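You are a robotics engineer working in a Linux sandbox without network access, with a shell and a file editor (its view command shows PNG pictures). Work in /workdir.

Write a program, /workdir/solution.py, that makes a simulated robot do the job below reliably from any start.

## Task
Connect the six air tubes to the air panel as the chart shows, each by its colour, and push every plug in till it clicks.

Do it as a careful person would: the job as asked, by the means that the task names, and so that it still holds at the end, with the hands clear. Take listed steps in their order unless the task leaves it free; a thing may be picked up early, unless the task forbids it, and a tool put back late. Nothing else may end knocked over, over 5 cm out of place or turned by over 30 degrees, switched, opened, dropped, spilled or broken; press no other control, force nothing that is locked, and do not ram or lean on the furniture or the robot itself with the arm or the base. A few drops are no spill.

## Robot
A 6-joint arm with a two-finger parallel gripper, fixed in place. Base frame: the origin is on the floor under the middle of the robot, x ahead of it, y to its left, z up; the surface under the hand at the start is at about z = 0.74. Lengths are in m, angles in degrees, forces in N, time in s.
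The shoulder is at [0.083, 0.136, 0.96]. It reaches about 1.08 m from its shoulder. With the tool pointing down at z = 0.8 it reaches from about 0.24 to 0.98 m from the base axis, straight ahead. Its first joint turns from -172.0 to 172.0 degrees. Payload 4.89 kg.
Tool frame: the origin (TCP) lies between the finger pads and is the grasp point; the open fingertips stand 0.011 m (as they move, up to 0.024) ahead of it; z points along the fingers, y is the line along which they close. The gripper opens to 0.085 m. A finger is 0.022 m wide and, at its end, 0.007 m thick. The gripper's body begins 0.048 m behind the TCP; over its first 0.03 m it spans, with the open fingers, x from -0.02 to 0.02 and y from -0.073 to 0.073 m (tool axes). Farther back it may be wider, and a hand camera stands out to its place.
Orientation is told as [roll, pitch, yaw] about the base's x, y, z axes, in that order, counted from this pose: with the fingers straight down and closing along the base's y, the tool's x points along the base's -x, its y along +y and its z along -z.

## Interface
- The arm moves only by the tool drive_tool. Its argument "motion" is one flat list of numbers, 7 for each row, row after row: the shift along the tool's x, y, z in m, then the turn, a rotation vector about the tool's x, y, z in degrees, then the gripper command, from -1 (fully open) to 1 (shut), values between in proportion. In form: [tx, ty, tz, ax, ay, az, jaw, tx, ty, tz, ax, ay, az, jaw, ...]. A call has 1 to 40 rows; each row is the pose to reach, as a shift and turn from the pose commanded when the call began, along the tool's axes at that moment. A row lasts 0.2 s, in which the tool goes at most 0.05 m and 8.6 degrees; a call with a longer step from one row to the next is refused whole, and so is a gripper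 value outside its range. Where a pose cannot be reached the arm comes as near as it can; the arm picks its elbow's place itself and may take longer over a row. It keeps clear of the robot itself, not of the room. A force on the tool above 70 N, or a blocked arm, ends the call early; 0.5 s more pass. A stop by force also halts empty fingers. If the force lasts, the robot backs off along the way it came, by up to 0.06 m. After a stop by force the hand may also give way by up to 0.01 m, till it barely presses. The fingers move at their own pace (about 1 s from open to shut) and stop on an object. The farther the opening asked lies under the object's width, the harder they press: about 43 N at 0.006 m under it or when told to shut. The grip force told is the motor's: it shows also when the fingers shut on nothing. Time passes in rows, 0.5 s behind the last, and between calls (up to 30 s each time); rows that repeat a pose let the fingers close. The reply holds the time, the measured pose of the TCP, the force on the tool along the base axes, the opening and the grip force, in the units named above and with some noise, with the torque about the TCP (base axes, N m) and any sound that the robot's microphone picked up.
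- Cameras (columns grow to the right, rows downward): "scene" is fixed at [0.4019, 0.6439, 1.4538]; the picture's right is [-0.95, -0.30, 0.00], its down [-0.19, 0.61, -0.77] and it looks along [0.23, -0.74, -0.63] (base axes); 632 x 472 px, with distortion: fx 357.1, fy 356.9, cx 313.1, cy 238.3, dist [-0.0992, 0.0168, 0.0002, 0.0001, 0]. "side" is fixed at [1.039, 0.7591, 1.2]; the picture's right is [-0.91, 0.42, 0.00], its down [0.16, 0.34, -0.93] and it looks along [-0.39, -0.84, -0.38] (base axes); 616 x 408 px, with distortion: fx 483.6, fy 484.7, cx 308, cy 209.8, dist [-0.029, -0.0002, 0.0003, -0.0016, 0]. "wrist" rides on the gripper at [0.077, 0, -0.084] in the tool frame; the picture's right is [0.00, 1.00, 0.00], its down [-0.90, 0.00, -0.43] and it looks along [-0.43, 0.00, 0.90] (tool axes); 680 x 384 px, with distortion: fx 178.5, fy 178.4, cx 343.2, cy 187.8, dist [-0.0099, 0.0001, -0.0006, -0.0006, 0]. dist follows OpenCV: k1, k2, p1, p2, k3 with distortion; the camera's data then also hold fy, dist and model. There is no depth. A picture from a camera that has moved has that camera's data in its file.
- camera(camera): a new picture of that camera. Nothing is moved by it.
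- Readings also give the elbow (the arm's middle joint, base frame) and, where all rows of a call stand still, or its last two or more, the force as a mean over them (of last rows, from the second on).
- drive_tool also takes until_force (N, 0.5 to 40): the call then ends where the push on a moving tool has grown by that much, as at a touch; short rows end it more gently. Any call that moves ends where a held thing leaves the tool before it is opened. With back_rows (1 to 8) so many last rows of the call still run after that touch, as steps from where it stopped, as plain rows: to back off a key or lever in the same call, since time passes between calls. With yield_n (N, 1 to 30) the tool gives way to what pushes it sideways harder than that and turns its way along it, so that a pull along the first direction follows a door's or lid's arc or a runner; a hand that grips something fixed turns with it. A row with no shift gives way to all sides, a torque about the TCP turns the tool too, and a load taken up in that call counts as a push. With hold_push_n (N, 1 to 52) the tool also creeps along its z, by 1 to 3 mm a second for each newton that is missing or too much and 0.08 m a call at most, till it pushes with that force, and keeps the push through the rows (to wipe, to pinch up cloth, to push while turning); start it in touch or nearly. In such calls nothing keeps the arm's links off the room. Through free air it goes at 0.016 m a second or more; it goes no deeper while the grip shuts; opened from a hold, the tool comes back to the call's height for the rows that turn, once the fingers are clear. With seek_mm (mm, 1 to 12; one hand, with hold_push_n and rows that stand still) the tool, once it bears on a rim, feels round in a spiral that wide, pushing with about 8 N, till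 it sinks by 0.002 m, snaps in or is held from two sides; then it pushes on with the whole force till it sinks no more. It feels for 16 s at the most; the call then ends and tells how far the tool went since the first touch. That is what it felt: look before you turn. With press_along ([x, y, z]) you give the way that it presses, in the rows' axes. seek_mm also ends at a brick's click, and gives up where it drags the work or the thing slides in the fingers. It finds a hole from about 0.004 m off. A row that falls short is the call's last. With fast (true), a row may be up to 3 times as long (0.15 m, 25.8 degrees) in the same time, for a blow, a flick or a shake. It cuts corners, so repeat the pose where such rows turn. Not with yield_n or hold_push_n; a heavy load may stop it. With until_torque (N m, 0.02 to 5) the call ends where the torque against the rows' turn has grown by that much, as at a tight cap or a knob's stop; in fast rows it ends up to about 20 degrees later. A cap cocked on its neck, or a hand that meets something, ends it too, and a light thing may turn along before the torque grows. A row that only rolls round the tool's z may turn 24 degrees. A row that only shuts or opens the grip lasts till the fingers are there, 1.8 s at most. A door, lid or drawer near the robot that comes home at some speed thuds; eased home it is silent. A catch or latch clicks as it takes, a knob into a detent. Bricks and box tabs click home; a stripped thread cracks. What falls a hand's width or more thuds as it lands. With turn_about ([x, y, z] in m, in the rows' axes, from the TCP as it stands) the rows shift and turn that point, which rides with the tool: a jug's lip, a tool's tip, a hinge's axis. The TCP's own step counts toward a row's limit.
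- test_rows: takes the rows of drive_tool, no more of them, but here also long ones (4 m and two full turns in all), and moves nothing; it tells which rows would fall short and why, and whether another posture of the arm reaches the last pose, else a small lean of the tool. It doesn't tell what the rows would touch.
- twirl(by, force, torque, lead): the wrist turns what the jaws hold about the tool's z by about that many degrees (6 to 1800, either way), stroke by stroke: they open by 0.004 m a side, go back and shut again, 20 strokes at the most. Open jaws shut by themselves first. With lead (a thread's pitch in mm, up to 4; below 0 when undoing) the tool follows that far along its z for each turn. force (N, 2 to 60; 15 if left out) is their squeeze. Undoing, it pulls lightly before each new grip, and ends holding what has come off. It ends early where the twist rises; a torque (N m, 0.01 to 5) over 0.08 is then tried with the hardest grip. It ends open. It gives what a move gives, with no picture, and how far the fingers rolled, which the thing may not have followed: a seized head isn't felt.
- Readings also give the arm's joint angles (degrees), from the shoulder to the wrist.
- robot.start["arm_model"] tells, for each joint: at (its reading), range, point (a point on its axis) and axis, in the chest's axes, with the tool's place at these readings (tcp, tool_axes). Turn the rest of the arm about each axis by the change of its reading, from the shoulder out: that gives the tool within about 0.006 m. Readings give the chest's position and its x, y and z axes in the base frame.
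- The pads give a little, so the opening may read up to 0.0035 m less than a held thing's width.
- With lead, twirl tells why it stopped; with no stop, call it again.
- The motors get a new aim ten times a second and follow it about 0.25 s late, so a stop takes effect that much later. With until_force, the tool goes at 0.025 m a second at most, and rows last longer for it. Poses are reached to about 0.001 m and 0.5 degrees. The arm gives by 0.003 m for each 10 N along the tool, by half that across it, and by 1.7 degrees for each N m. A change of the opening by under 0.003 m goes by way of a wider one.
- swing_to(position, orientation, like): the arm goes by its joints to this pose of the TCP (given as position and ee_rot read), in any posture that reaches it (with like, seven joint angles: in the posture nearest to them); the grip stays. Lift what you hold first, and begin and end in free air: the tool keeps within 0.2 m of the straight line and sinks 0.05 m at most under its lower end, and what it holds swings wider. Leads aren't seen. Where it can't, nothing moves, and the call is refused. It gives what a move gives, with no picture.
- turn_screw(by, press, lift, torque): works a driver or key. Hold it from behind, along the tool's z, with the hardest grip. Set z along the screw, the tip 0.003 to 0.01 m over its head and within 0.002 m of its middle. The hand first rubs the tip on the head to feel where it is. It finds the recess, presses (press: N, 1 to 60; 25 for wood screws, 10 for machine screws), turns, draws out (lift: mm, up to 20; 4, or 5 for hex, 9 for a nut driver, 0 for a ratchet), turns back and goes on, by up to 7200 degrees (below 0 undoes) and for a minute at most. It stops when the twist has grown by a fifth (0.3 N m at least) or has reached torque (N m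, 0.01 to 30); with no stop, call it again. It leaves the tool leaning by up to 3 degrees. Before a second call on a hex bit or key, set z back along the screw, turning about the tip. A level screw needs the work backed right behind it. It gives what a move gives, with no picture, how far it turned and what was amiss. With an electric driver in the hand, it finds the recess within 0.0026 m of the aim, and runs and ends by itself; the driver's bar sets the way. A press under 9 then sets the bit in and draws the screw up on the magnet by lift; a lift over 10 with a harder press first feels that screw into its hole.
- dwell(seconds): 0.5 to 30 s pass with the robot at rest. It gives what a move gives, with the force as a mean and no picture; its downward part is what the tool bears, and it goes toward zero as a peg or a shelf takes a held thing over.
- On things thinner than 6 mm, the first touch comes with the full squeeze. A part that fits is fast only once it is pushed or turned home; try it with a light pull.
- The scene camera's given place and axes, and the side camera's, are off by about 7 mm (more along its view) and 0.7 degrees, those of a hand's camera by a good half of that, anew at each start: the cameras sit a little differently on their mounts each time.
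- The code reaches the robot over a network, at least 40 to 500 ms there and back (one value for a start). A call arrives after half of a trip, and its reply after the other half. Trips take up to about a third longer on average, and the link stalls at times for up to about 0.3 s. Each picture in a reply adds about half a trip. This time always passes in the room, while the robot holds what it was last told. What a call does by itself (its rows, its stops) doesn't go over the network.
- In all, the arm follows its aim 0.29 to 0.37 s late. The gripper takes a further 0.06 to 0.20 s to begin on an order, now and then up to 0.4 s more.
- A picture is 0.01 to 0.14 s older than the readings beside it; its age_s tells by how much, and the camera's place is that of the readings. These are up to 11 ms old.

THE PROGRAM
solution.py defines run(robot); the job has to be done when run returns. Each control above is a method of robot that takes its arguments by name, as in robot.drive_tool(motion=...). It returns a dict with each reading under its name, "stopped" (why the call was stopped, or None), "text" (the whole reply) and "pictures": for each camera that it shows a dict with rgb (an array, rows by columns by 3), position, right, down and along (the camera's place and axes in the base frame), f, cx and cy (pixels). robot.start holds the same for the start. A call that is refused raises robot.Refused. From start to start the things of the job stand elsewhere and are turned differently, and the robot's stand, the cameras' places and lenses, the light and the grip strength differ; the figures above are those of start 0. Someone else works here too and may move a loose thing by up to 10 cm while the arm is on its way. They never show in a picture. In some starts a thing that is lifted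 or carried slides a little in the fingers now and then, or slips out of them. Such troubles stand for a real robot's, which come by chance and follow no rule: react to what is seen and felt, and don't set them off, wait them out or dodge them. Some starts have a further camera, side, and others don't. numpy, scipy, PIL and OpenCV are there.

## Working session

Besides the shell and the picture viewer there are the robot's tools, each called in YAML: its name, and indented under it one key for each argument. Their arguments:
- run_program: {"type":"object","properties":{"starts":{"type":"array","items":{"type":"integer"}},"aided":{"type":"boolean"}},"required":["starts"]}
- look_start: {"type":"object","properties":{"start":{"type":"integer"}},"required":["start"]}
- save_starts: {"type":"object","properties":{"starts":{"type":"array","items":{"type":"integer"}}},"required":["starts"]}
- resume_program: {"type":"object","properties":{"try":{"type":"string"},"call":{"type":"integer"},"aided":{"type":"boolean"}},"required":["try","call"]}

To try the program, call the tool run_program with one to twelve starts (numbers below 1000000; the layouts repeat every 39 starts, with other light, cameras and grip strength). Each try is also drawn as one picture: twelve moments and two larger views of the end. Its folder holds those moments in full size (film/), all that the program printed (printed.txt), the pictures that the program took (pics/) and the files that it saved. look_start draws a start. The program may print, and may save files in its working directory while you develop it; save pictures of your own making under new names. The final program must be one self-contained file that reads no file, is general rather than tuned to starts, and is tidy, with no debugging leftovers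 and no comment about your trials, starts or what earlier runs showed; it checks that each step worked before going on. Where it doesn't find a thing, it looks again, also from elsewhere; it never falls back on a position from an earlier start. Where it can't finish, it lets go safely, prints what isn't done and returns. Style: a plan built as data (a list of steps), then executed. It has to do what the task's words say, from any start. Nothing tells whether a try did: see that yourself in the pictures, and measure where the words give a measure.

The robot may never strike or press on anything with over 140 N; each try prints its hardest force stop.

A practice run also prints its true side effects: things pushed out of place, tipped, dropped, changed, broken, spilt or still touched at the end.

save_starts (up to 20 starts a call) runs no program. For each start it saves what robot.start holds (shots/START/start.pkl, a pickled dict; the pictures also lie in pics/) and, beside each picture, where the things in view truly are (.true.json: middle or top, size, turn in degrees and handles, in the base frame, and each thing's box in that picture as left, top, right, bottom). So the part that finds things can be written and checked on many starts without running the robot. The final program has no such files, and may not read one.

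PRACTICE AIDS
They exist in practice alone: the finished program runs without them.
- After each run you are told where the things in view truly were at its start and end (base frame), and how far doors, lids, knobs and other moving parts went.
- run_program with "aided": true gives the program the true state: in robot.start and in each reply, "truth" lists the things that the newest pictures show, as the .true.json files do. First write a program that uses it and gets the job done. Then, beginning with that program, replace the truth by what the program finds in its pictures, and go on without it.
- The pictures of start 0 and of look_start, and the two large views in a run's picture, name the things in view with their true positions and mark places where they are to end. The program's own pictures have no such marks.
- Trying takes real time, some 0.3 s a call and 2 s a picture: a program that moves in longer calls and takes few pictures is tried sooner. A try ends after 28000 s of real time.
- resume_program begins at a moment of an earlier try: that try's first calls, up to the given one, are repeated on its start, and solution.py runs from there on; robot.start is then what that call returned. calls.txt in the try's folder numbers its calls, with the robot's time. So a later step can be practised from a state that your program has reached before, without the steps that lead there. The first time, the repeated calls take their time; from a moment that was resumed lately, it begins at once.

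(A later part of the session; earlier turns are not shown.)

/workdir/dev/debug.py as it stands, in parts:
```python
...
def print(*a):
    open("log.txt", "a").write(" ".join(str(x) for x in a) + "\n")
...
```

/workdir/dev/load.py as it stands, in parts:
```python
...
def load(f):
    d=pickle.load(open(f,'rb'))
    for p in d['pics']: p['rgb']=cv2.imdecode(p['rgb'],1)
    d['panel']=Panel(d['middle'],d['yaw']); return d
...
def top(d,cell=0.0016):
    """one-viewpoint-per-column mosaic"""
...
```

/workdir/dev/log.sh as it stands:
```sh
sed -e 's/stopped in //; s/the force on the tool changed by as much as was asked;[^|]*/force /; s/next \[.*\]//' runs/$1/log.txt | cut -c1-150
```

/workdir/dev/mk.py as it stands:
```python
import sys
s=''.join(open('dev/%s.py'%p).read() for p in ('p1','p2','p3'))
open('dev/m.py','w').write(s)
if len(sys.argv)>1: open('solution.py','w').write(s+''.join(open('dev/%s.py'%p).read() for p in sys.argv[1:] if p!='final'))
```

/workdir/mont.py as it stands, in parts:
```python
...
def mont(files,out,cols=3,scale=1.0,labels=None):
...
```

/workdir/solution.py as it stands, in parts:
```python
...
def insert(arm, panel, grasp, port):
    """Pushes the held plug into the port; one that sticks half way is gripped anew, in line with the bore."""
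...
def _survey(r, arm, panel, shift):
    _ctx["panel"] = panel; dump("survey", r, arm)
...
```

run_program:
  starts: [1176,1207,1118,366,364,397]

```text
start 1176: the program ran to its end; ended at 449 s after 199 calls; force stops 0; side effects: none; picture: runs/052_start1176/film.png
truly, at the start (base frame, m): black air tube middle [0.521, -0.072, 0.743]; black plug middle [0.666, 0.095, 0.747], turned -42.0 degrees; black plug middle [0.377, -0.24, 0.747], turned 140.0 degrees; blue air tube middle [0.542, -0.222, 0.749]; blue plug middle [0.68, -0.054, 0.747], turned 143.0 degrees; blue plug middle [0.404, -0.39, 0.747], turned -41.0 degrees; white air tube middle [0.628, -0.222, 0.744]; white plug middle [0.749, -0.1, 0.747], turned 136.0 degrees; white plug middle [0.508, -0.346, 0.747], turned -45.0 degrees; red air tube middle [0.735, -0.005, 0.747]; red plug middle [0.887, 0.025, 0.747], turned -82.0 degrees; red plug middle [0.581, -0.014, 0.749], turned 87.0 degrees; green air tube middle [0.707, -0.087, 0.743]; green plug middle [0.856, 0.071, 0.747], turned -46.0 degrees; green plug middle [0.562, -0.249, 0.747], turned -47.0 degrees; yellow air tube middle [0.647, -0.113, 0.746]
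truly, at the end (base frame, m): black air tube middle [0.519, -0.072, 0.744]; black plug middle [0.67, 0.089, 0.747], turned -44.0 degrees; black plug middle [0.376, -0.241, 0.747], turned 141.0 degrees; blue air tube middle [0.541, -0.221, 0.749]; blue plug middle [0.671, -0.047, 0.747], turned 146.0 degrees; blue plug middle [0.404, -0.39, 0.747], turned -42.0 degrees; white air tube middle [0.71, -0.067, 0.773]; white plug middle [0.73, -0.175, 0.776], turned 53.0 degrees; white plug middle [0.811, -0.093, 0.776], turned 36.0 degrees; red air tube middle [0.541, -0.246, 0.772]; red plug middle [0.631, -0.274, 0.776], turned -137.0 degrees; red plug middle [0.574, -0.331, 0.776], turned -133.0 degrees; green air tube middle [0.687, -0.088, 0.744]; green plug middle [0.836, 0.069, 0.747], turned -47.0 degrees; green plug middle [0.552, -0.259, 0.747], turned 144.0 degrees; yellow air tube middle [0.642, -0.109, 0.746]
Not done: black to REGULATOR OUT, black to VALVE P, blue to PRESS DOWN, blue to VALVE B, green to VALVE C, green to FLAP BACK, yellow to VALVE D, yellow to EJECTOR AIR. rounds 4 394 s

start 1207: the program ran to its end; ended at 403 s after 177 calls; force stops 0; side effects: none; picture: runs/052_start1207/film.png
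truly, at the start (base frame, m): black air tube middle [0.751, -0.03, 0.743]; black plug middle [0.914, 0.119, 0.747], turned -48.0 degrees; black plug middle [0.59, -0.182, 0.747], turned 134.0 degrees; blue air tube middle [0.699, -0.253, 0.743]; blue plug middle [0.87, -0.118, 0.747], turned -52.0 degrees; blue plug middle [0.531, -0.391, 0.747], turned -51.0 degrees; white air tube middle [0.624, -0.321, 0.748]; white plug middle [0.776, -0.24, 0.747], turned -65.0 degrees; white plug middle [0.474, -0.407, 0.747], turned 123.0 degrees; red air tube middle [0.705, -0.226, 0.748]; red plug middle [0.797, -0.102, 0.747], turned 144.0 degrees; red plug middle [0.619, -0.356, 0.747], turned -34.0 degrees; green air tube middle [0.661, -0.141, 0.749]; green plug middle [0.84, -0.017, 0.747], turned -64.0 degrees; green plug middle [0.489, -0.273, 0.747], turned 128.0 degrees; yellow air tube middle [0.673, -0.129, 0.745]
truly, at the end (base frame, m): black air tube middle [0.751, -0.03, 0.743]; black plug middle [0.914, 0.119, 0.747], turned -48.0 degrees; black plug middle [0.59, -0.182, 0.747], turned 134.0 degrees; blue air tube middle [0.698, -0.253, 0.744]; blue plug middle [0.869, -0.119, 0.747], turned -52.0 degrees; blue plug middle [0.526, -0.386, 0.747], turned -53.0 degrees; white air tube middle [0.777, -0.144, 0.776]; white plug middle [0.801, -0.246, 0.776], turned -135.0 degrees; white plug middle [0.882, -0.165, 0.776], turned -135.0 degrees; red air tube middle [0.75, -0.117, 0.749]; red plug middle [0.849, 0.003, 0.747], turned -41.0 degrees; red plug middle [0.648, -0.234, 0.747], turned 141.0 degrees; green air tube middle [0.681, -0.17, 0.746]; green plug middle [0.824, -0.005, 0.747], turned 173.0 degrees; green plug middle [0.551, -0.343, 0.747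], turned -33.0 degrees; yellow air tube middle [0.702, -0.157, 0.75]
Not done: black to REGULATOR OUT, black to VALVE P, blue to PRESS DOWN, blue to VALVE B, red to FLAP FOLD, red to VALVE E, green to VALVE C, green to FLAP BACK, yellow to VALVE D, yellow to EJECTOR AIR. rounds 4 316 s

start 1118: the program ran to its end; ended at 374 s after 182 calls; force stops 0; side effects: none; picture: runs/052_start1118/film.png
truly, at the start (base frame, m): black air tube middle [0.748, -0.021, 0.749]; black plug middle [0.845, 0.177, 0.747], turned 158.0 degrees; black plug middle [0.649, -0.218, 0.749], turned -20.0 degrees; blue air tube middle [0.778, -0.101, 0.743]; blue plug middle [0.928, 0.056, 0.747], turned -45.0 degrees; blue plug middle [0.627, -0.258, 0.747], turned -48.0 degrees; white air tube middle [0.677, -0.161, 0.744]; white plug middle [0.786, -0.027, 0.747], turned 144.0 degrees; white plug middle [0.565, -0.293, 0.747], turned -44.0 degrees; red air tube middle [0.847, 0.012, 0.747]; red plug middle [0.917, 0.15, 0.747], turned 152.0 degrees; red plug middle [0.779, -0.127, 0.748], turned -51.0 degrees; green air tube middle [0.71, -0.088, 0.748]; green plug middle [0.825, 0.096, 0.747], turned -33.0 degrees; green plug middle [0.581, -0.259, 0.747], turned 137.0 degrees; yellow air tube middle [0.573, -0.061, 0.743]
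truly, at the end (base frame, m): black air tube middle [0.76, -0.021, 0.748]; black plug middle [0.894, 0.154, 0.748], turned 144.0 degrees; black plug middle [0.653, -0.212, 0.748], turned -13.0 degrees; blue air tube middle [0.774, -0.086, 0.744]; blue plug middle [0.91, 0.083, 0.747], turned -40.0 degrees; blue plug middle [0.633, -0.253, 0.747], turned -42.0 degrees; white air tube middle [0.677, -0.16, 0.744]; white plug middle [0.786, -0.027, 0.747], turned 143.0 degrees; white plug middle [0.566, -0.293, 0.747], turned 126.0 degrees; red air tube middle [0.611, -0.176, 0.772]; red plug middle [0.645, -0.26, 0.776], turned 45.0 degrees; red plug middle [0.702, -0.203, 0.777], turned 31.0 degrees; green air tube middle [0.715, -0.08, 0.747]; green plug middle [0.83, 0.104, 0.747], turned -31.0 degrees; green plug middle [0.585, -0.252, 0.747], turned 138.0 degrees; yellow air tube middle [0.573, -0.061, 0.743]
Not done: black to REGULATOR OUT, black to VALVE P, blue to PRESS DOWN, blue to VALVE B, white to VALVE A, white to PRESS UP, green to VALVE C, green to FLAP BACK, yellow to VALVE D, yellow to EJECTOR AIR. rounds 4 313 s

start 366: the program ran to its end; ended at 497 s after 205 calls; force stops 0; side effects: none; picture: runs/052_start366/film.png
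truly, at the start (base frame, m): black air tube middle [0.569, 0.048, 0.743]; black plug middle [0.736, 0.192, 0.747], turned -49.0 degrees; black plug middle [0.403, -0.099, 0.747], turned 131.0 degrees; blue air tube middle [0.683, -0.095, 0.748]; blue plug middle [0.821, 0.071, 0.747], turned 142.0 degrees; blue plug middle [0.516, -0.229, 0.747], turned -59.0 degrees; white air tube middle [0.639, -0.158, 0.764]; white plug middle [0.79, -0.087, 0.799], turned 114.0 degrees; white plug middle [0.503, -0.258, 0.748], turned -52.0 degrees; red air tube middle [0.703, 0.059, 0.747]; red plug middle [0.856, 0.037, 0.747], turned -94.0 degrees; red plug middle [0.55, 0.087, 0.747], turned 111.0 degrees; green air tube middle [0.638, -0.015, 0.743]; green plug middle [0.806, 0.123, 0.747], turned -54.0 degrees; green plug middle [0.472, -0.156, 0.747], turned -53.0 degrees; yellow air tube middle [0.533, -0.065, 0.743]
truly, at the end (base frame, m): black air tube middle [0.757, 0.075, 0.768]; black plug middle [0.905, 0.071, 0.776], turned 57.0 degrees; black plug middle [0.755, -0.079, 0.776], turned -129.0 degrees; blue air tube middle [0.683, -0.109, 0.747]; blue plug middle [0.831, 0.049, 0.747], turned -40.0 degrees; blue plug middle [0.508, -0.234, 0.747], turned 118.0 degrees; white air tube middle [0.632, -0.161, 0.76]; white plug middle [0.778, -0.081, 0.801], turned 106.0 degrees; white plug middle [0.496, -0.263, 0.747], turned -51.0 degrees; red air tube middle [0.541, -0.175, 0.771]; red plug middle [0.632, -0.202, 0.776], turned -137.0 degrees; red plug middle [0.574, -0.26, 0.776], turned -133.0 degrees; green air tube middle [0.637, -0.014, 0.744]; green plug middle [0.803, 0.127, 0.747], turned -14.0 degrees; green plug middle [0.472, -0.156, 0.747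], turned 125.0 degrees; yellow air tube middle [0.534, -0.065, 0.743]
Not done: blue to PRESS DOWN, blue to VALVE B, white to VALVE A, white to PRESS UP, green to FLAP BACK, green to VALVE C, yellow to VALVE D, yellow to EJECTOR AIR. rounds 4 437 s

start 364: the program ran to its end; ended at 380 s after 177 calls; force stops 0; side effects: none; picture: runs/052_start364/film.png
truly, at the start (base frame, m): black air tube middle [0.788, 0.0, 0.743]; black plug middle [0.958, 0.142, 0.747], turned -46.0 degrees; black plug middle [0.617, -0.141, 0.747], turned 131.0 degrees; blue air tube middle [0.724, -0.145, 0.749]; blue plug middle [0.888, -0.016, 0.748], turned -77.0 degrees; blue plug middle [0.613, -0.328, 0.747], turned 157.0 degrees; white air tube middle [0.745, -0.278, 0.744]; white plug middle [0.868, -0.157, 0.747], turned 139.0 degrees; white plug middle [0.622, -0.4, 0.747], turned -57.0 degrees; red air tube middle [0.852, -0.1, 0.744]; red plug middle [0.961, 0.01, 0.747], turned 138.0 degrees; red plug middle [0.742, -0.209, 0.747], turned -46.0 degrees; green air tube middle [0.764, -0.043, 0.75]; green plug middle [0.948, 0.055, 0.747], turned -50.0 degrees; green plug middle [0.566, -0.042, 0.723], turned 85.0 degrees; yellow air tube middle [0.622, -0.179, 0.745]
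truly, at the end (base frame, m): black air tube middle [0.785, -0.003, 0.744]; black plug middle [0.955, 0.139, 0.747], turned -47.0 degrees; black plug middle [0.613, -0.143, 0.747], turned 130.0 degrees; blue air tube middle [0.716, -0.141, 0.747]; blue plug middle [0.863, 0.018, 0.747], turned 133.0 degrees; blue plug middle [0.59, -0.317, 0.747], turned -31.0 degrees; white air tube middle [0.772, -0.036, 0.76]; white plug middle [0.695, 0.107, 0.71], turned -95.0 degrees; white plug middle [0.872, -0.175, 0.777], turned 38.0 degrees; red air tube middle [0.852, -0.107, 0.744]; red plug middle [0.958, 0.006, 0.747], turned 137.0 degrees; red plug middle [0.739, -0.214, 0.747], turned -48.0 degrees; green air tube middle [0.68, -0.217, 0.769]; green plug middle [0.677, -0.369, 0.776], turned 48.0 degrees; green plug middle [0.822, -0.224, 0.776], turned -134.0 degrees; yellow air tube middle [0.613, -0.196, 0.745]
Not done: black to REGULATOR OUT, black to VALVE P, blue to PRESS DOWN, blue to VALVE B, white to PRESS UP, red to FLAP FOLD, red to VALVE E, yellow to VALVE D, yellow to EJECTOR AIR. rounds 4 334 s

start 397: the program ran to its end; ended at 444 s after 191 calls; force stops 0; side effects: none; picture: runs/052_start397/film.png
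truly, at the start (base frame, m): black air tube middle [0.548, 0.072, 0.748]; black plug middle [0.727, 0.202, 0.747], turned -54.0 degrees; black plug middle [0.362, -0.047, 0.747], turned 123.0 degrees; blue air tube middle [0.556, -0.106, 0.746]; blue plug middle [0.725, 0.03, 0.747], turned 148.0 degrees; blue plug middle [0.383, -0.238, 0.747], turned -54.0 degrees; white air tube middle [0.563, -0.118, 0.748]; white plug middle [0.672, 0.016, 0.747], turned 142.0 degrees; white plug middle [0.459, -0.255, 0.747], turned -38.0 degrees; red air tube middle [0.694, 0.047, 0.744]; red plug middle [0.81, 0.15, 0.747], turned 133.0 degrees; red plug middle [0.574, -0.051, 0.747], turned -53.0 degrees; green air tube middle [0.51, 0.025, 0.743]; green plug middle [0.61, 0.218, 0.747], turned 3.0 degrees; green plug middle [0.404, -0.165, 0.747], turned 149.0 degrees; yellow air tube middle [0.662, -0.034, 0.745]
truly, at the end (base frame, m): black air tube middle [0.715, 0.103, 0.773]; black plug middle [0.869, 0.106, 0.776], turned -134.0 degrees; black plug middle [0.72, -0.044, 0.776], turned -138.0 degrees; blue air tube middle [0.643, 0.031, 0.748]; blue plug middle [0.764, 0.212, 0.747], turned 148.0 degrees; blue plug middle [0.527, -0.153, 0.747], turned -33.0 degrees; white air tube middle [0.621, -0.015, 0.746]; white plug middle [0.738, 0.112, 0.747], turned 138.0 degrees; white plug middle [0.507, -0.144, 0.747], turned -42.0 degrees; red air tube middle [0.694, 0.051, 0.744]; red plug middle [0.811, 0.152, 0.747], turned 131.0 degrees; red plug middle [0.576, -0.049, 0.747], turned -46.0 degrees; green air tube middle [0.512, 0.025, 0.744]; green plug middle [0.611, 0.218, 0.747], turned 151.0 degrees; green plug middle [0.404, -0.164, 0.747], turned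 151.0 degrees; yellow air tube middle [0.451, -0.154, 0.764]
Not done: blue to PRESS DOWN, blue to VALVE B, white to VALVE A, white to PRESS UP, red to FLAP FOLD, red to VALVE E, green to FLAP BACK, green to VALVE C. rounds 4 387 s
```

```bash
cd /workdir && cp dev/final_049.py solution.py; for s in 1176 1207 1118 366 364 397; do echo "== $s"; sh dev/log.sh 052_start$s | grep -v "push True\|Not done"; done; python3 - <<'E'
import sys; sys.path.insert(0,'dev')
from load import *
ims=[];L=[]
for s in (1207,1118,364):
    for f in sorted(glob.glob('runs/052_start%d/*_survey.pkl'%s))[:4]:
        ims.append(top(load(f),0.0013)[:250,30:660]); L.append('%d %s'%(s,f[-13:-11]))
mont(ims,'view/a.png',cols=3,labels=L)
E
```

```text
== 1176
01 white VALVE A call 42  
   pick plug [116.3  49.2   7.2] fit 0.96 turn 88 pitch -0.4 cost 1.8 rp [-10.   0.] open 22.0 [-5.  0. 20.]
03 white PRESS UP call 85  
   pick plug [129.2 332.  -28.7] fit 1.12 turn 162 pitch 32.9 cost 0.0 rp [ 0.  32.9] open 22.0 [-5.   0.  17.5]
05 red FLAP FOLD call 125  
   pick plug [ 62.3 227.4   9.3] fit 1.01 turn -136 pitch -4.0 cost 0.8 rp [ 0. -4.] open 18.5 [-5.   0.  17.5]
   hold [-4.9  0.  20.8] width 13.7
07 red VALVE E call 168  
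   pick plug [-106.2  306.5   -5.9] fit 0.96 turn 162 pitch 15.8 cost 1.3 rp [10.  15.8] open 18.5 [-1.   0.  17.5]
   push False [ 0.1 15.6  3.1] roll -0 w 14.0
   regrip
   push False [ 0.4 15.3  0.2] roll 1 w 14.2
== 1207
01 white VALVE A call 39  
   pick plug [37.2 34.5  8.6] fit 0.91 turn 75 pitch 0.1 cost 1.0 rp [-10.    0.1] open 22.0 [-5.   0.  18.4]
03 white PRESS UP call 82  
   pick plug [116.3 329.8 -34.7] fit 1.17 turn 162 pitch 35.6 cost 0.0 rp [ 0.  35.6] open 22.0 [-5.   0.  17.5]
05 green VALVE C call 122  
   PASS [-184.4  210.8    6.2] to [-187.2  126. ] by 17 cost -20.0
   pick plug [-184.7  210.4    6.5] fit 1.04 turn -99 pitch -0.4 cost 0.1 rp [0. 0.] open 22.0 [-5.   0.  17.5]
   set down [-188.   124.9    7. ]
07 yellow VALVE D call 159  
   PASS [-188.4  176.7    6.2] to [-181.7   81.1] by 19 cost -20.0
   pick plug [-189.2  176.6    6.9] fit 1.00 turn -99 pitch -0.8 cost 0.0 rp [0. 0.] open 22.0 [-5.   0.  17.5]
     ! call 173 ['set_down'] row 15: force | heard None F [ 0.6 -0.8  0.2] [-177.1   82.9   30.1]
   set down [-181.5   82.1   11.5]
== 1118
01 black REGULATOR OUT call 39  
   PASS [280.5 176.4   5.4] to [297.8 110.9] by -14 cost -20.0
   pick plug [280.4 176.3   5.6] fit 0.98 turn 111 pitch -0.2 cost 0.1 rp [0. 0.] open 22.0 [-5.   0.  17.5]
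   hold [-4.9  0.  20.5] width 13.6
     ! call 53 ['set_down'] row 14: force | heard None F [-0.4 -0.5  0.4] [293.2 110.3  38.1]
   set down [298.  111.   17.6]
03 red FLAP FOLD call 76  
     ! call 87 ['lay_anew', 'rake'] row 22: force | heard None F [ 0.1 -0.3  2.4] [283.2  94.2  31.6]
   RAKE [282.8  94.2  23.6] to [340.6 110.4  23.6] cost 7.0
05 red FLAP FOLD call 113  
   pick plug [369.1 123.3   6.9] fit 1.03 turn 109 pitch -0.2 cost 0.0 rp [0. 0.] open 22.0 [-5.   0.  17.5]
07 red VALVE E call 156  
   pick plug [-100.8  304.9   -5.1] fit 0.98 turn 161 pitch 13.8 cost 0.9 rp [ 0.  13.8] open 18.5 [-1.   0.  17.5]
   push False [-0.8 16.1  2.8] roll 0 w 13.5
   regrip
== 366
01 red FLAP FOLD call 41  
   pick plug [ 61.5 270.3   7.8] fit 0.99 turn -126 pitch 1.0 cost 3.6 rp [0. 1.] open 26.5 [-1.   0.  17.5]
   push False [-0.7 14.6  2.6] roll -1 w 13.7
   regrip
03 red VALVE E call 89  
   pick plug [-102.8  306.1   -5.4] fit 0.94 turn 161 pitch 15.7 cost 1.7 rp [18.  15.7] open 18.5 [-1.   0.  17.5]
   push False [-0.7 16.5  3.2] roll -0 w 13.6
   regrip
05 black REGULATOR OUT call 134  
   pick plug [263.9 215.2   5.8] fit 0.93 turn 86 pitch -1.5 cost 0.0 rp [0. 0.] open 22.0 [-5.   0.  17.5]
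07 black VALVE P call 179  
   pick plug [-37.4 125.1   7.5] fit 0.90 turn -72 pitch -0.1 cost 8.7 rp [-14.   0.] open 18.5 [ 4.   0.  20.7]
   push False [ 0.6 19.9  2.1] roll -2 w 14.0
   regrip
== 364
01 green VALVE C call 39  
   pick plug [-68.1 318.4 -16.5] fit 0.98 turn 208 pitch 25.3 cost 2.3 rp [28.  25.3] open 18.5 [-1.   0.  17.5]
03 green FLAP BACK call 84  
     ! call 87 ['lay_anew', 'rake'] row 18: force | heard None F [0.1 1.1 0.2] [-356.8  158.8   37.1]
     ! call 89 ['rake'] row 8: force | heard None F [-1.1 -0.3  0.7] [-377.   155.9   36.9]
   RAKE [-356.4  158.6   23.6] to [-415.7  149.6   23.6] cost 8.5
04 green FLAP BACK call 113  
   pick plug [-341.4  150.6    7. ] fit 1.06 turn -78 pitch -1.1 cost 13.8 rp [-14.   0.] open 18.5 [-9.   0.  20.7]
06 white VALVE A call 153  
   pick plug [-280.    26.8    7.1] fit 0.82 turn -88 pitch -2.6 cost 2.4 rp [14.  0.] open 18.5 [-5.   0.  20.7]
== 397
01 yellow EJECTOR AIR call 40  
   pick plug [287.9  31.    7.1] fit 1.02 turn 83 pitch 0.0 cost 2.5 rp [-14.   0.] open 22.0 [-5.   0.  21.2]
03 yellow VALVE D call 85  
   pick plug [ 66.9 186.3   6.3] fit 0.98 turn 84 pitch -1.6 cost 5.8 rp [14.  0.] open 18.5 [-5.   0.  20.7]
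05 black REGULATOR OUT call 125  
   pick plug [263.9 179.4   5.8] fit 1.03 turn 83 pitch -0.3 cost 0.5 rp [0. 0.] open 22.0 [-5.   0.  17.5]
07 black VALVE P call 170  
   pick plug [-83.3 120.1  22. ] fit 0.92 turn -88 pitch -1.9 cost 1.9 rp [-10.   -1.9] open 18.5 [-1.   0.  17.5]
```

View /workdir/view/a.png

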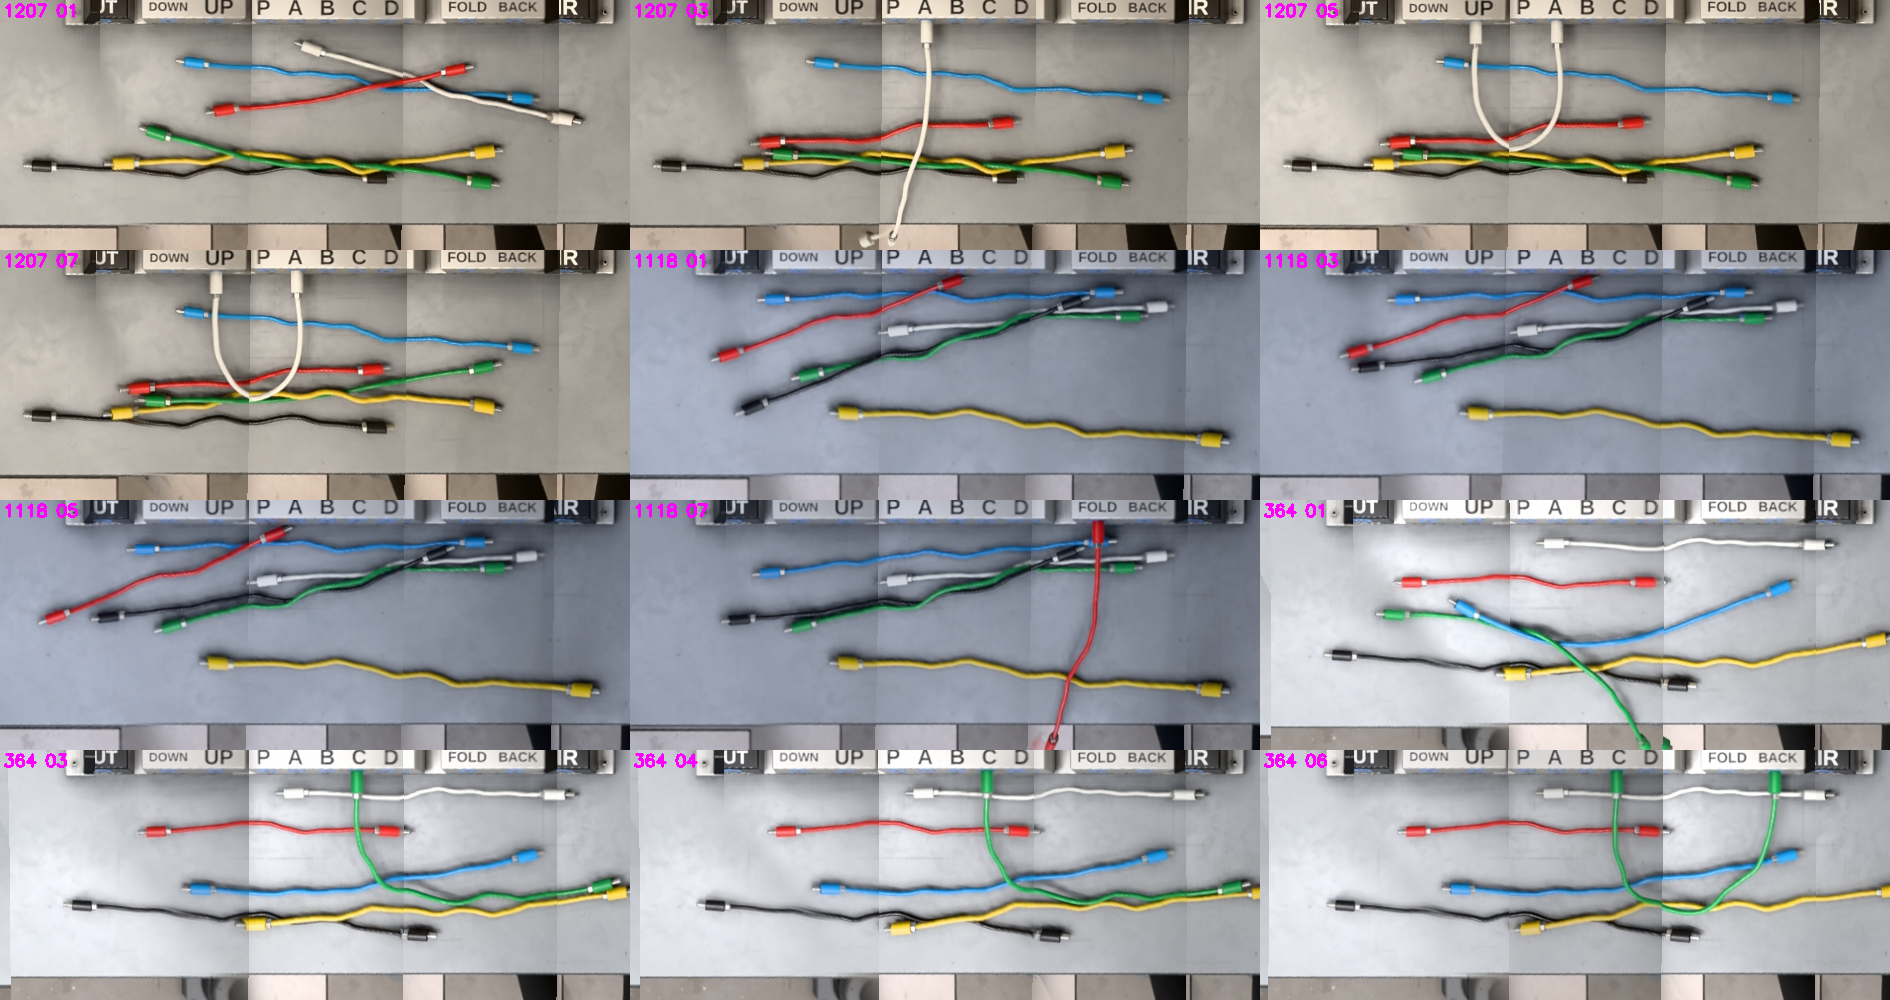

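```bash
cd /workdir && python3 dev/mk.py debug; python3 -c "print([(n,n%39) for n in (1215,1254,1246,1285,1235,1274,1224,1263)])"
```

```text
[(1215, 6), (1254, 6), (1246, 37), (1285, 37), (1235, 26), (1274, 26), (1224, 15), (1263, 15)]
```

run_program:
  starts: [1215,1254,1246,1285,1235,1274,1224,1263]

```text
start 1215: the program ran to its end; ended at 2308 s after 1094 calls; force stops 0; side effects: none; picture: runs/053_start1215/film.png
truly, at the start (base frame, m): black air tube middle [0.521, -0.072, 0.743]; black plug middle [0.666, 0.095, 0.747], turned -42.0 degrees; black plug middle [0.377, -0.24, 0.747], turned 140.0 degrees; blue air tube middle [0.542, -0.222, 0.749]; blue plug middle [0.68, -0.054, 0.747], turned 143.0 degrees; blue plug middle [0.403, -0.39, 0.747], turned -41.0 degrees; white air tube middle [0.628, -0.222, 0.744]; white plug middle [0.749, -0.1, 0.747], turned 136.0 degrees; white plug middle [0.507, -0.346, 0.747], turned -45.0 degrees; red air tube middle [0.735, -0.005, 0.747]; red plug middle [0.887, 0.025, 0.747], turned -82.0 degrees; red plug middle [0.581, -0.015, 0.749], turned 87.0 degrees; green air tube middle [0.707, -0.087, 0.743]; green plug middle [0.856, 0.071, 0.747], turned -46.0 degrees; green plug middle [0.562, -0.249, 0.747], turned -47.0 degrees; yellow air tube middle [0.647, -0.113, 0.746]
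truly, at the end (base frame, m): black air tube middle [0.758, 0.004, 0.768]; black plug middle [0.755, -0.15, 0.776], turned 42.0 degrees; black plug middle [0.905, 0.0, 0.776], turned 26.0 degrees; blue air tube middle [0.679, -0.037, 0.763]; blue plug middle [0.573, -0.184, 0.775], turned -1.0 degrees; blue plug middle [0.85, -0.055, 0.776], turned 44.0 degrees; white air tube middle [0.71, -0.068, 0.768]; white plug middle [0.729, -0.175, 0.776], turned 46.0 degrees; white plug middle [0.811, -0.093, 0.776], turned 43.0 degrees; red air tube middle [0.546, -0.241, 0.773]; red plug middle [0.63, -0.273, 0.776], turned -135.0 degrees; red plug middle [0.574, -0.33, 0.776], turned -132.0 degrees; green air tube middle [0.537, -0.219, 0.766]; green plug middle [0.535, -0.369, 0.776], turned 47.0 degrees; green plug middle [0.681, -0.225, 0.776], turned 46.0 degrees; yellow air tube middle [0.493, -0.255, 0.763]
Not done: blue to VALVE B. rounds 29 1711 s

start 1254: the program ran to its end; ended at 1731 s after 778 calls; force stops 0; side effects: none; picture: runs/053_start1254/film.png
truly, at the start (base frame, m): black air tube middle [0.521, -0.072, 0.743]; black plug middle [0.666, 0.095, 0.747], turned -42.0 degrees; black plug middle [0.377, -0.24, 0.747], turned 140.0 degrees; blue air tube middle [0.542, -0.222, 0.749]; blue plug middle [0.68, -0.054, 0.747], turned 143.0 degrees; blue plug middle [0.403, -0.39, 0.747], turned -41.0 degrees; white air tube middle [0.628, -0.222, 0.744]; white plug middle [0.749, -0.1, 0.747], turned 136.0 degrees; white plug middle [0.507, -0.346, 0.747], turned -45.0 degrees; red air tube middle [0.735, -0.005, 0.747]; red plug middle [0.887, 0.025, 0.747], turned -82.0 degrees; red plug middle [0.581, -0.015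, 0.749], turned 87.0 degrees; green air tube middle [0.707, -0.087, 0.743]; green plug middle [0.856, 0.071, 0.747], turned -46.0 degrees; green plug middle [0.562, -0.249, 0.747], turned -47.0 degrees; yellow air tube middle [0.647, -0.113, 0.746]
truly, at the end (base frame, m): black air tube middle [0.757, 0.003, 0.77]; black plug middle [0.755, -0.15, 0.776], turned 53.0 degrees; black plug middle [0.905, 0.0, 0.776], turned -154.0 degrees; blue air tube middle [0.704, -0.051, 0.773]; blue plug middle [0.705, -0.2, 0.776], turned 44.0 degrees; blue plug middle [0.85, -0.055, 0.776], turned 45.0 degrees; white air tube middle [0.711, -0.067, 0.769]; white plug middle [0.73, -0.175, 0.776], turned -142.0 degrees; white plug middle [0.811, -0.093, 0.776], turned -129.0 degrees; red air tube middle [0.535, -0.259, 0.78]; red plug middle [0.631, -0.273, 0.776], turned -136.0 degrees; red plug middle [0.573, -0.329, 0.776], turned -138.0 degrees; green air tube middle [0.537, -0.219, 0.763]; green plug middle [0.536, -0.37, 0.776], turned 43.0 degrees; green plug middle [0.68, -0.225, 0.776], turned 64.0 degrees; yellow air tube middle [0.486, -0.26, 0.766]
All twelve plugs clicked in. rounds 19 1222 s

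start 1246: the program ran to its end; ended at 1634 s after 763 calls; force stops 0; side effects: none; picture: runs/053_start1246/film.png
truly, at the start (base frame, m): black air tube middle [0.751, -0.03, 0.743]; black plug middle [0.914, 0.119, 0.747], turned -48.0 degrees; black plug middle [0.59, -0.182, 0.747], turned 134.0 degrees; blue air tube middle [0.7, -0.253, 0.743]; blue plug middle [0.87, -0.118, 0.747], turned -52.0 degrees; blue plug middle [0.531, -0.39, 0.747], turned -51.0 degrees; white air tube middle [0.624, -0.321, 0.748]; white plug middle [0.776, -0.24, 0.747], turned -65.0 degrees; white plug middle [0.474, -0.407, 0.747], turned 123.0 degrees; red air tube middle [0.705, -0.226, 0.748]; red plug middle [0.797, -0.101, 0.747], turned 144.0 degrees; red plug middle [0.62, -0.356, 0.747], turned -34.0 degrees; green air tube middle [0.661, -0.141, 0.749]; green plug middle [0.84, -0.017, 0.747], turned -64.0 degrees; green plug middle [0.489, -0.273, 0.747], turned 128.0 degrees; yellow air tube middle [0.673, -0.129, 0.745]
truly, at the end (base frame, m): black air tube middle [0.828, -0.067, 0.774]; black plug middle [0.825, -0.221, 0.776], turned 52.0 degrees; black plug middle [0.976, -0.071, 0.776], turned -128.0 degrees; blue air tube middle [0.771, -0.127, 0.763]; blue plug middle [0.921, -0.126, 0.776], turned -109.0 degrees; blue plug middle [0.776, -0.27, 0.776], turned 44.0 degrees; white air tube middle [0.776, -0.145, 0.772]; white plug middle [0.8, -0.246, 0.776], turned -134.0 degrees; white plug middle [0.882, -0.164, 0.776], turned -135.0 degrees; red air tube middle [0.611, -0.317, 0.771]; red plug middle [0.645, -0.401, 0.776], turned -134.0 degrees; red plug middle [0.702, -0.344, 0.776], turned -135.0 degrees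; green air tube middle [0.599, -0.297, 0.775]; green plug middle [0.606, -0.44, 0.776], turned -119.0 degrees; green plug middle [0.751, -0.295, 0.776], turned 40.0 degrees; yellow air tube middle [0.563, -0.326, 0.77]
All twelve plugs clicked in. rounds 18 1356 s

start 1285: the program ran to its end; ended at 1531 s after 721 calls; force stops 0; side effects: none; picture: runs/053_start1285/film.png
truly, at the start (base frame, m): black air tube middle [0.751, -0.03, 0.743]; black plug middle [0.914, 0.119, 0.747], turned -48.0 degrees; black plug middle [0.59, -0.182, 0.747], turned 134.0 degrees; blue air tube middle [0.699, -0.253, 0.743]; blue plug middle [0.87, -0.118, 0.747], turned -52.0 degrees; blue plug middle [0.531, -0.391, 0.747], turned -51.0 degrees; white air tube middle [0.624, -0.321, 0.748]; white plug middle [0.776, -0.24, 0.747], turned -65.0 degrees; white plug middle [0.474, -0.407, 0.747], turned 123.0 degrees; red air tube middle [0.705, -0.226, 0.748]; red plug middle [0.797, -0.102, 0.747], turned 144.0 degrees; red plug middle [0.619, -0.356, 0.747], turned -34.0 degrees; green air tube middle [0.661, -0.141, 0.749]; green plug middle [0.84, -0.017, 0.747], turned -64.0 degrees; green plug middle [0.489, -0.273, 0.747], turned 128.0 degrees; yellow air tube middle [0.673, -0.129, 0.745]
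truly, at the end (base frame, m): black air tube middle [0.827, -0.068, 0.774]; black plug middle [0.975, -0.071, 0.776], turned 47.0 degrees; black plug middle [0.825, -0.221, 0.777], turned 33.0 degrees; blue air tube middle [0.771, -0.126, 0.766]; blue plug middle [0.921, -0.126, 0.776], turned 47.0 degrees; blue plug middle [0.776, -0.27, 0.776], turned 42.0 degrees; white air tube middle [0.776, -0.145, 0.773]; white plug middle [0.8, -0.246, 0.776], turned -134.0 degrees; white plug middle [0.882, -0.164, 0.776], turned -136.0 degrees; red air tube middle [0.61, -0.318, 0.772]; red plug middle [0.645, -0.402, 0.776], turned 105.0 degrees; red plug middle [0.701, -0.344, 0.776], turned 43.0 degrees; green air tube middle [0.601, -0.296, 0.774]; green plug middle [0.751, -0.295, 0.776], turned 44.0 degrees; green plug middle [0.606, -0.44, 0.776], turned 46.0 degrees; yellow air tube middle [0.557, -0.331, 0.763]
All twelve plugs clicked in. rounds 17 1236 s

start 1235: the program ran to its end; ended at 1418 s after 653 calls; force stops 0; side effects: none; picture: runs/053_start1235/film.png
truly, at the start (base frame, m): black air tube middle [0.748, -0.021, 0.749]; black plug middle [0.845, 0.177, 0.747], turned 158.0 degrees; black plug middle [0.649, -0.218, 0.749], turned -20.0 degrees; blue air tube middle [0.778, -0.101, 0.743]; blue plug middle [0.928, 0.056, 0.747], turned -45.0 degrees; blue plug middle [0.627, -0.258, 0.747], turned -48.0 degrees; white air tube middle [0.677, -0.161, 0.744]; white plug middle [0.786, -0.027, 0.747], turned 144.0 degrees; white plug middle [0.565, -0.293, 0.747], turned -44.0 degrees; red air tube middle [0.847, 0.012, 0.747]; red plug middle [0.917, 0.15, 0.747], turned 152.0 degrees; red plug middle [0.779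, -0.127, 0.748], turned -51.0 degrees; green air tube middle [0.71, -0.087, 0.748]; green plug middle [0.825, 0.096, 0.747], turned -33.0 degrees; green plug middle [0.581, -0.259, 0.747], turned 137.0 degrees; yellow air tube middle [0.573, -0.061, 0.743]
truly, at the end (base frame, m): black air tube middle [0.822, 0.067, 0.774]; black plug middle [0.976, 0.071, 0.776], turned 48.0 degrees; black plug middle [0.825, -0.079, 0.776], turned 51.0 degrees; blue air tube middle [0.773, 0.016, 0.761]; blue plug middle [0.921, 0.016, 0.776], turned 50.0 degrees; blue plug middle [0.776, -0.128, 0.775], turned 53.0 degrees; white air tube middle [0.781, 0.004, 0.77]; white plug middle [0.801, -0.104, 0.776], turned -138.0 degrees; white plug middle [0.882, -0.022, 0.776], turned -134.0 degrees; red air tube middle [0.615, -0.172, 0.77]; red plug middle [0.645, -0.26, 0.776], turned 44.0 degrees; red plug middle [0.702, -0.202, 0.776], turned 43.0 degrees; green air tube middle [0.608, -0.147, 0.767]; green plug middle [0.751, -0.154, 0.776], turned -117.0 degrees; green plug middle [0.606, -0.298, 0.776], turned -132.0 degrees; yellow air tube middle [0.557, -0.189, 0.763]
All twelve plugs clicked in. rounds 15 1117 s

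start 1274: the program ran to its end; ended at 1517 s after 688 calls; force stops 0; side effects: none; picture: runs/053_start1274/film.png
truly, at the start (base frame, m): black air tube middle [0.748, -0.021, 0.749]; black plug middle [0.845, 0.177, 0.747], turned 158.0 degrees; black plug middle [0.649, -0.218, 0.749], turned -20.0 degrees; blue air tube middle [0.778, -0.101, 0.743]; blue plug middle [0.928, 0.056, 0.747], turned -45.0 degrees; blue plug middle [0.627, -0.258, 0.747], turned -48.0 degrees; white air tube middle [0.677, -0.161, 0.744]; white plug middle [0.786, -0.027, 0.747], turned 144.0 degrees; white plug middle [0.565, -0.293, 0.747], turned -44.0 degrees; red air tube middle [0.847, 0.012, 0.747]; red plug middle [0.917, 0.15, 0.747], turned 152.0 degrees; red plug middle [0.779, -0.127, 0.748], turned -51.0 degrees; green air tube middle [0.71, -0.087, 0.748]; green plug middle [0.825, 0.096, 0.747], turned -33.0 degrees; green plug middle [0.581, -0.259, 0.747], turned 137.0 degrees; yellow air tube middle [0.573, -0.061, 0.743]
truly, at the end (base frame, m): black air tube middle [0.821, 0.067, 0.772]; black plug middle [0.975, 0.07, 0.776], turned 48.0 degrees; black plug middle [0.825, -0.079, 0.775], turned 33.0 degrees; blue air tube middle [0.772, 0.015, 0.764]; blue plug middle [0.921, 0.016, 0.776], turned 51.0 degrees; blue plug middle [0.776, -0.129, 0.776], turned 43.0 degrees; white air tube middle [0.781, 0.004, 0.768]; white plug middle [0.801, -0.104, 0.776], turned -129.0 degrees; white plug middle [0.882, -0.022, 0.776], turned -136.0 degrees; red air tube middle [0.612, -0.175, 0.77]; red plug middle [0.645, -0.26, 0.776], turned 44.0 degrees; red plug middle [0.702, -0.203, 0.776], turned 46.0 degrees; green air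 tube middle [0.609, -0.147, 0.767]; green plug middle [0.751, -0.154, 0.776], turned -140.0 degrees; green plug middle [0.606, -0.299, 0.776], turned -130.0 degrees; yellow air tube middle [0.558, -0.189, 0.76]
All twelve plugs clicked in. rounds 16 1117 s

start 1224: the program ran to its end; ended at 1866 s after 753 calls; force stops 0; side effects: none; picture: runs/053_start1224/film.png
truly, at the start (base frame, m): black air tube middle [0.569, 0.048, 0.743]; black plug middle [0.736, 0.192, 0.747], turned -49.0 degrees; black plug middle [0.403, -0.099, 0.747], turned 131.0 degrees; blue air tube middle [0.683, -0.095, 0.748]; blue plug middle [0.821, 0.071, 0.747], turned 142.0 degrees; blue plug middle [0.516, -0.229, 0.747], turned -59.0 degrees; white air tube middle [0.639, -0.158, 0.764]; white plug middle [0.79, -0.087, 0.799], turned 114.0 degrees; white plug middle [0.503, -0.258, 0.748], turned -52.0 degrees; red air tube middle [0.703, 0.059, 0.747]; red plug middle [0.856, 0.037, 0.747], turned -94.0 degrees; red plug middle [0.55, 0.087, 0.747], turned 111.0 degrees; green air tube middle [0.638, -0.015, 0.743]; green plug middle [0.806, 0.123, 0.747], turned -54.0 degrees; green plug middle [0.472, -0.156, 0.747], turned -53.0 degrees; yellow air tube middle [0.533, -0.065, 0.743]
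truly, at the end (base frame, m): black air tube middle [0.758, 0.074, 0.762]; black plug middle [0.755, -0.079, 0.776], turned 41.0 degrees; black plug middle [0.905, 0.071, 0.776], turned 55.0 degrees; blue air tube middle [0.706, 0.02, 0.769]; blue plug middle [0.705, -0.129, 0.776], turned -136.0 degrees; blue plug middle [0.85, 0.016, 0.776], turned -140.0 degrees; white air tube middle [0.71, 0.003, 0.768]; white plug middle [0.811, -0.023, 0.776], turned -133.0 degrees; white plug middle [0.73, -0.104, 0.776], turned -132.0 degrees; red air tube middle [0.541, -0.175, 0.77]; red plug middle [0.631, -0.203, 0.776], turned -135.0 degrees; red plug middle [0.574, -0.26, 0.776], turned -136.0 degrees; green air tube middle [0.538, -0.147, 0.768]; green plug middle [0.536, -0.298, 0.776], turned 165.0 degrees; green plug middle [0.68, -0.154, 0.776], turned -122.0 degrees; yellow air tube middle [0.486, -0.19, 0.764]
All twelve plugs clicked in. rounds 17 1383 s

start 1263: the program ran to its end; ended at 1784 s after 915 calls; force stops 0; side effects: air white a on the floor; air white b on the floor; picture: runs/053_start1263/film.png
truly, at the start (base frame, m): black air tube middle [0.569, 0.048, 0.743]; black plug middle [0.736, 0.192, 0.747], turned -49.0 degrees; black plug middle [0.403, -0.099, 0.747], turned 131.0 degrees; blue air tube middle [0.683, -0.095, 0.748]; blue plug middle [0.821, 0.071, 0.747], turned 142.0 degrees; blue plug middle [0.516, -0.229, 0.747], turned -59.0 degrees; white air tube middle [0.639, -0.158, 0.764]; white plug middle [0.79, -0.087, 0.799], turned 114.0 degrees; white plug middle [0.503, -0.258, 0.748], turned -52.0 degrees; red air tube middle [0.703, 0.059, 0.747]; red plug middle [0.856, 0.037, 0.747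], turned -94.0 degrees; red plug middle [0.55, 0.087, 0.747], turned 111.0 degrees; green air tube middle [0.638, -0.016, 0.743]; green plug middle [0.806, 0.122, 0.747], turned -54.0 degrees; green plug middle [0.472, -0.156, 0.747], turned -53.0 degrees; yellow air tube middle [0.533, -0.065, 0.743]
truly, at the end (base frame, m): black air tube middle [0.757, 0.073, 0.761]; black plug middle [0.905, 0.071, 0.776], turned -146.0 degrees; black plug middle [0.754, -0.079, 0.776], turned -137.0 degrees; blue air tube middle [0.706, 0.02, 0.766]; blue plug middle [0.85, 0.016, 0.776], turned -132.0 degrees; blue plug middle [0.705, -0.129, 0.776], turned 58.0 degrees; white air tube middle [0.451, 0.291, 0.004]; white plug middle [0.438, 0.463, 0.007], turned -155.0 degrees; white plug middle [0.471, 0.12, 0.007], turned 9.0 degrees; red air tube middle [0.541, -0.176, 0.769]; red plug middle [0.631, -0.203, 0.775], turned -132.0 degrees; red plug middle [0.574, -0.26, 0.776], turned -135.0 degrees; green air tube middle [0.537, -0.147, 0.769]; green plug middle [0.536, -0.299, 0.776], turned -179.0 degrees; green plug middle [0.68, -0.154, 0.776], turned -105.0 degrees; yellow air tube middle [0.486, -0.19, 0.765]
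Not done: white to VALVE A, white to PRESS UP. rounds 26 1298 s
```

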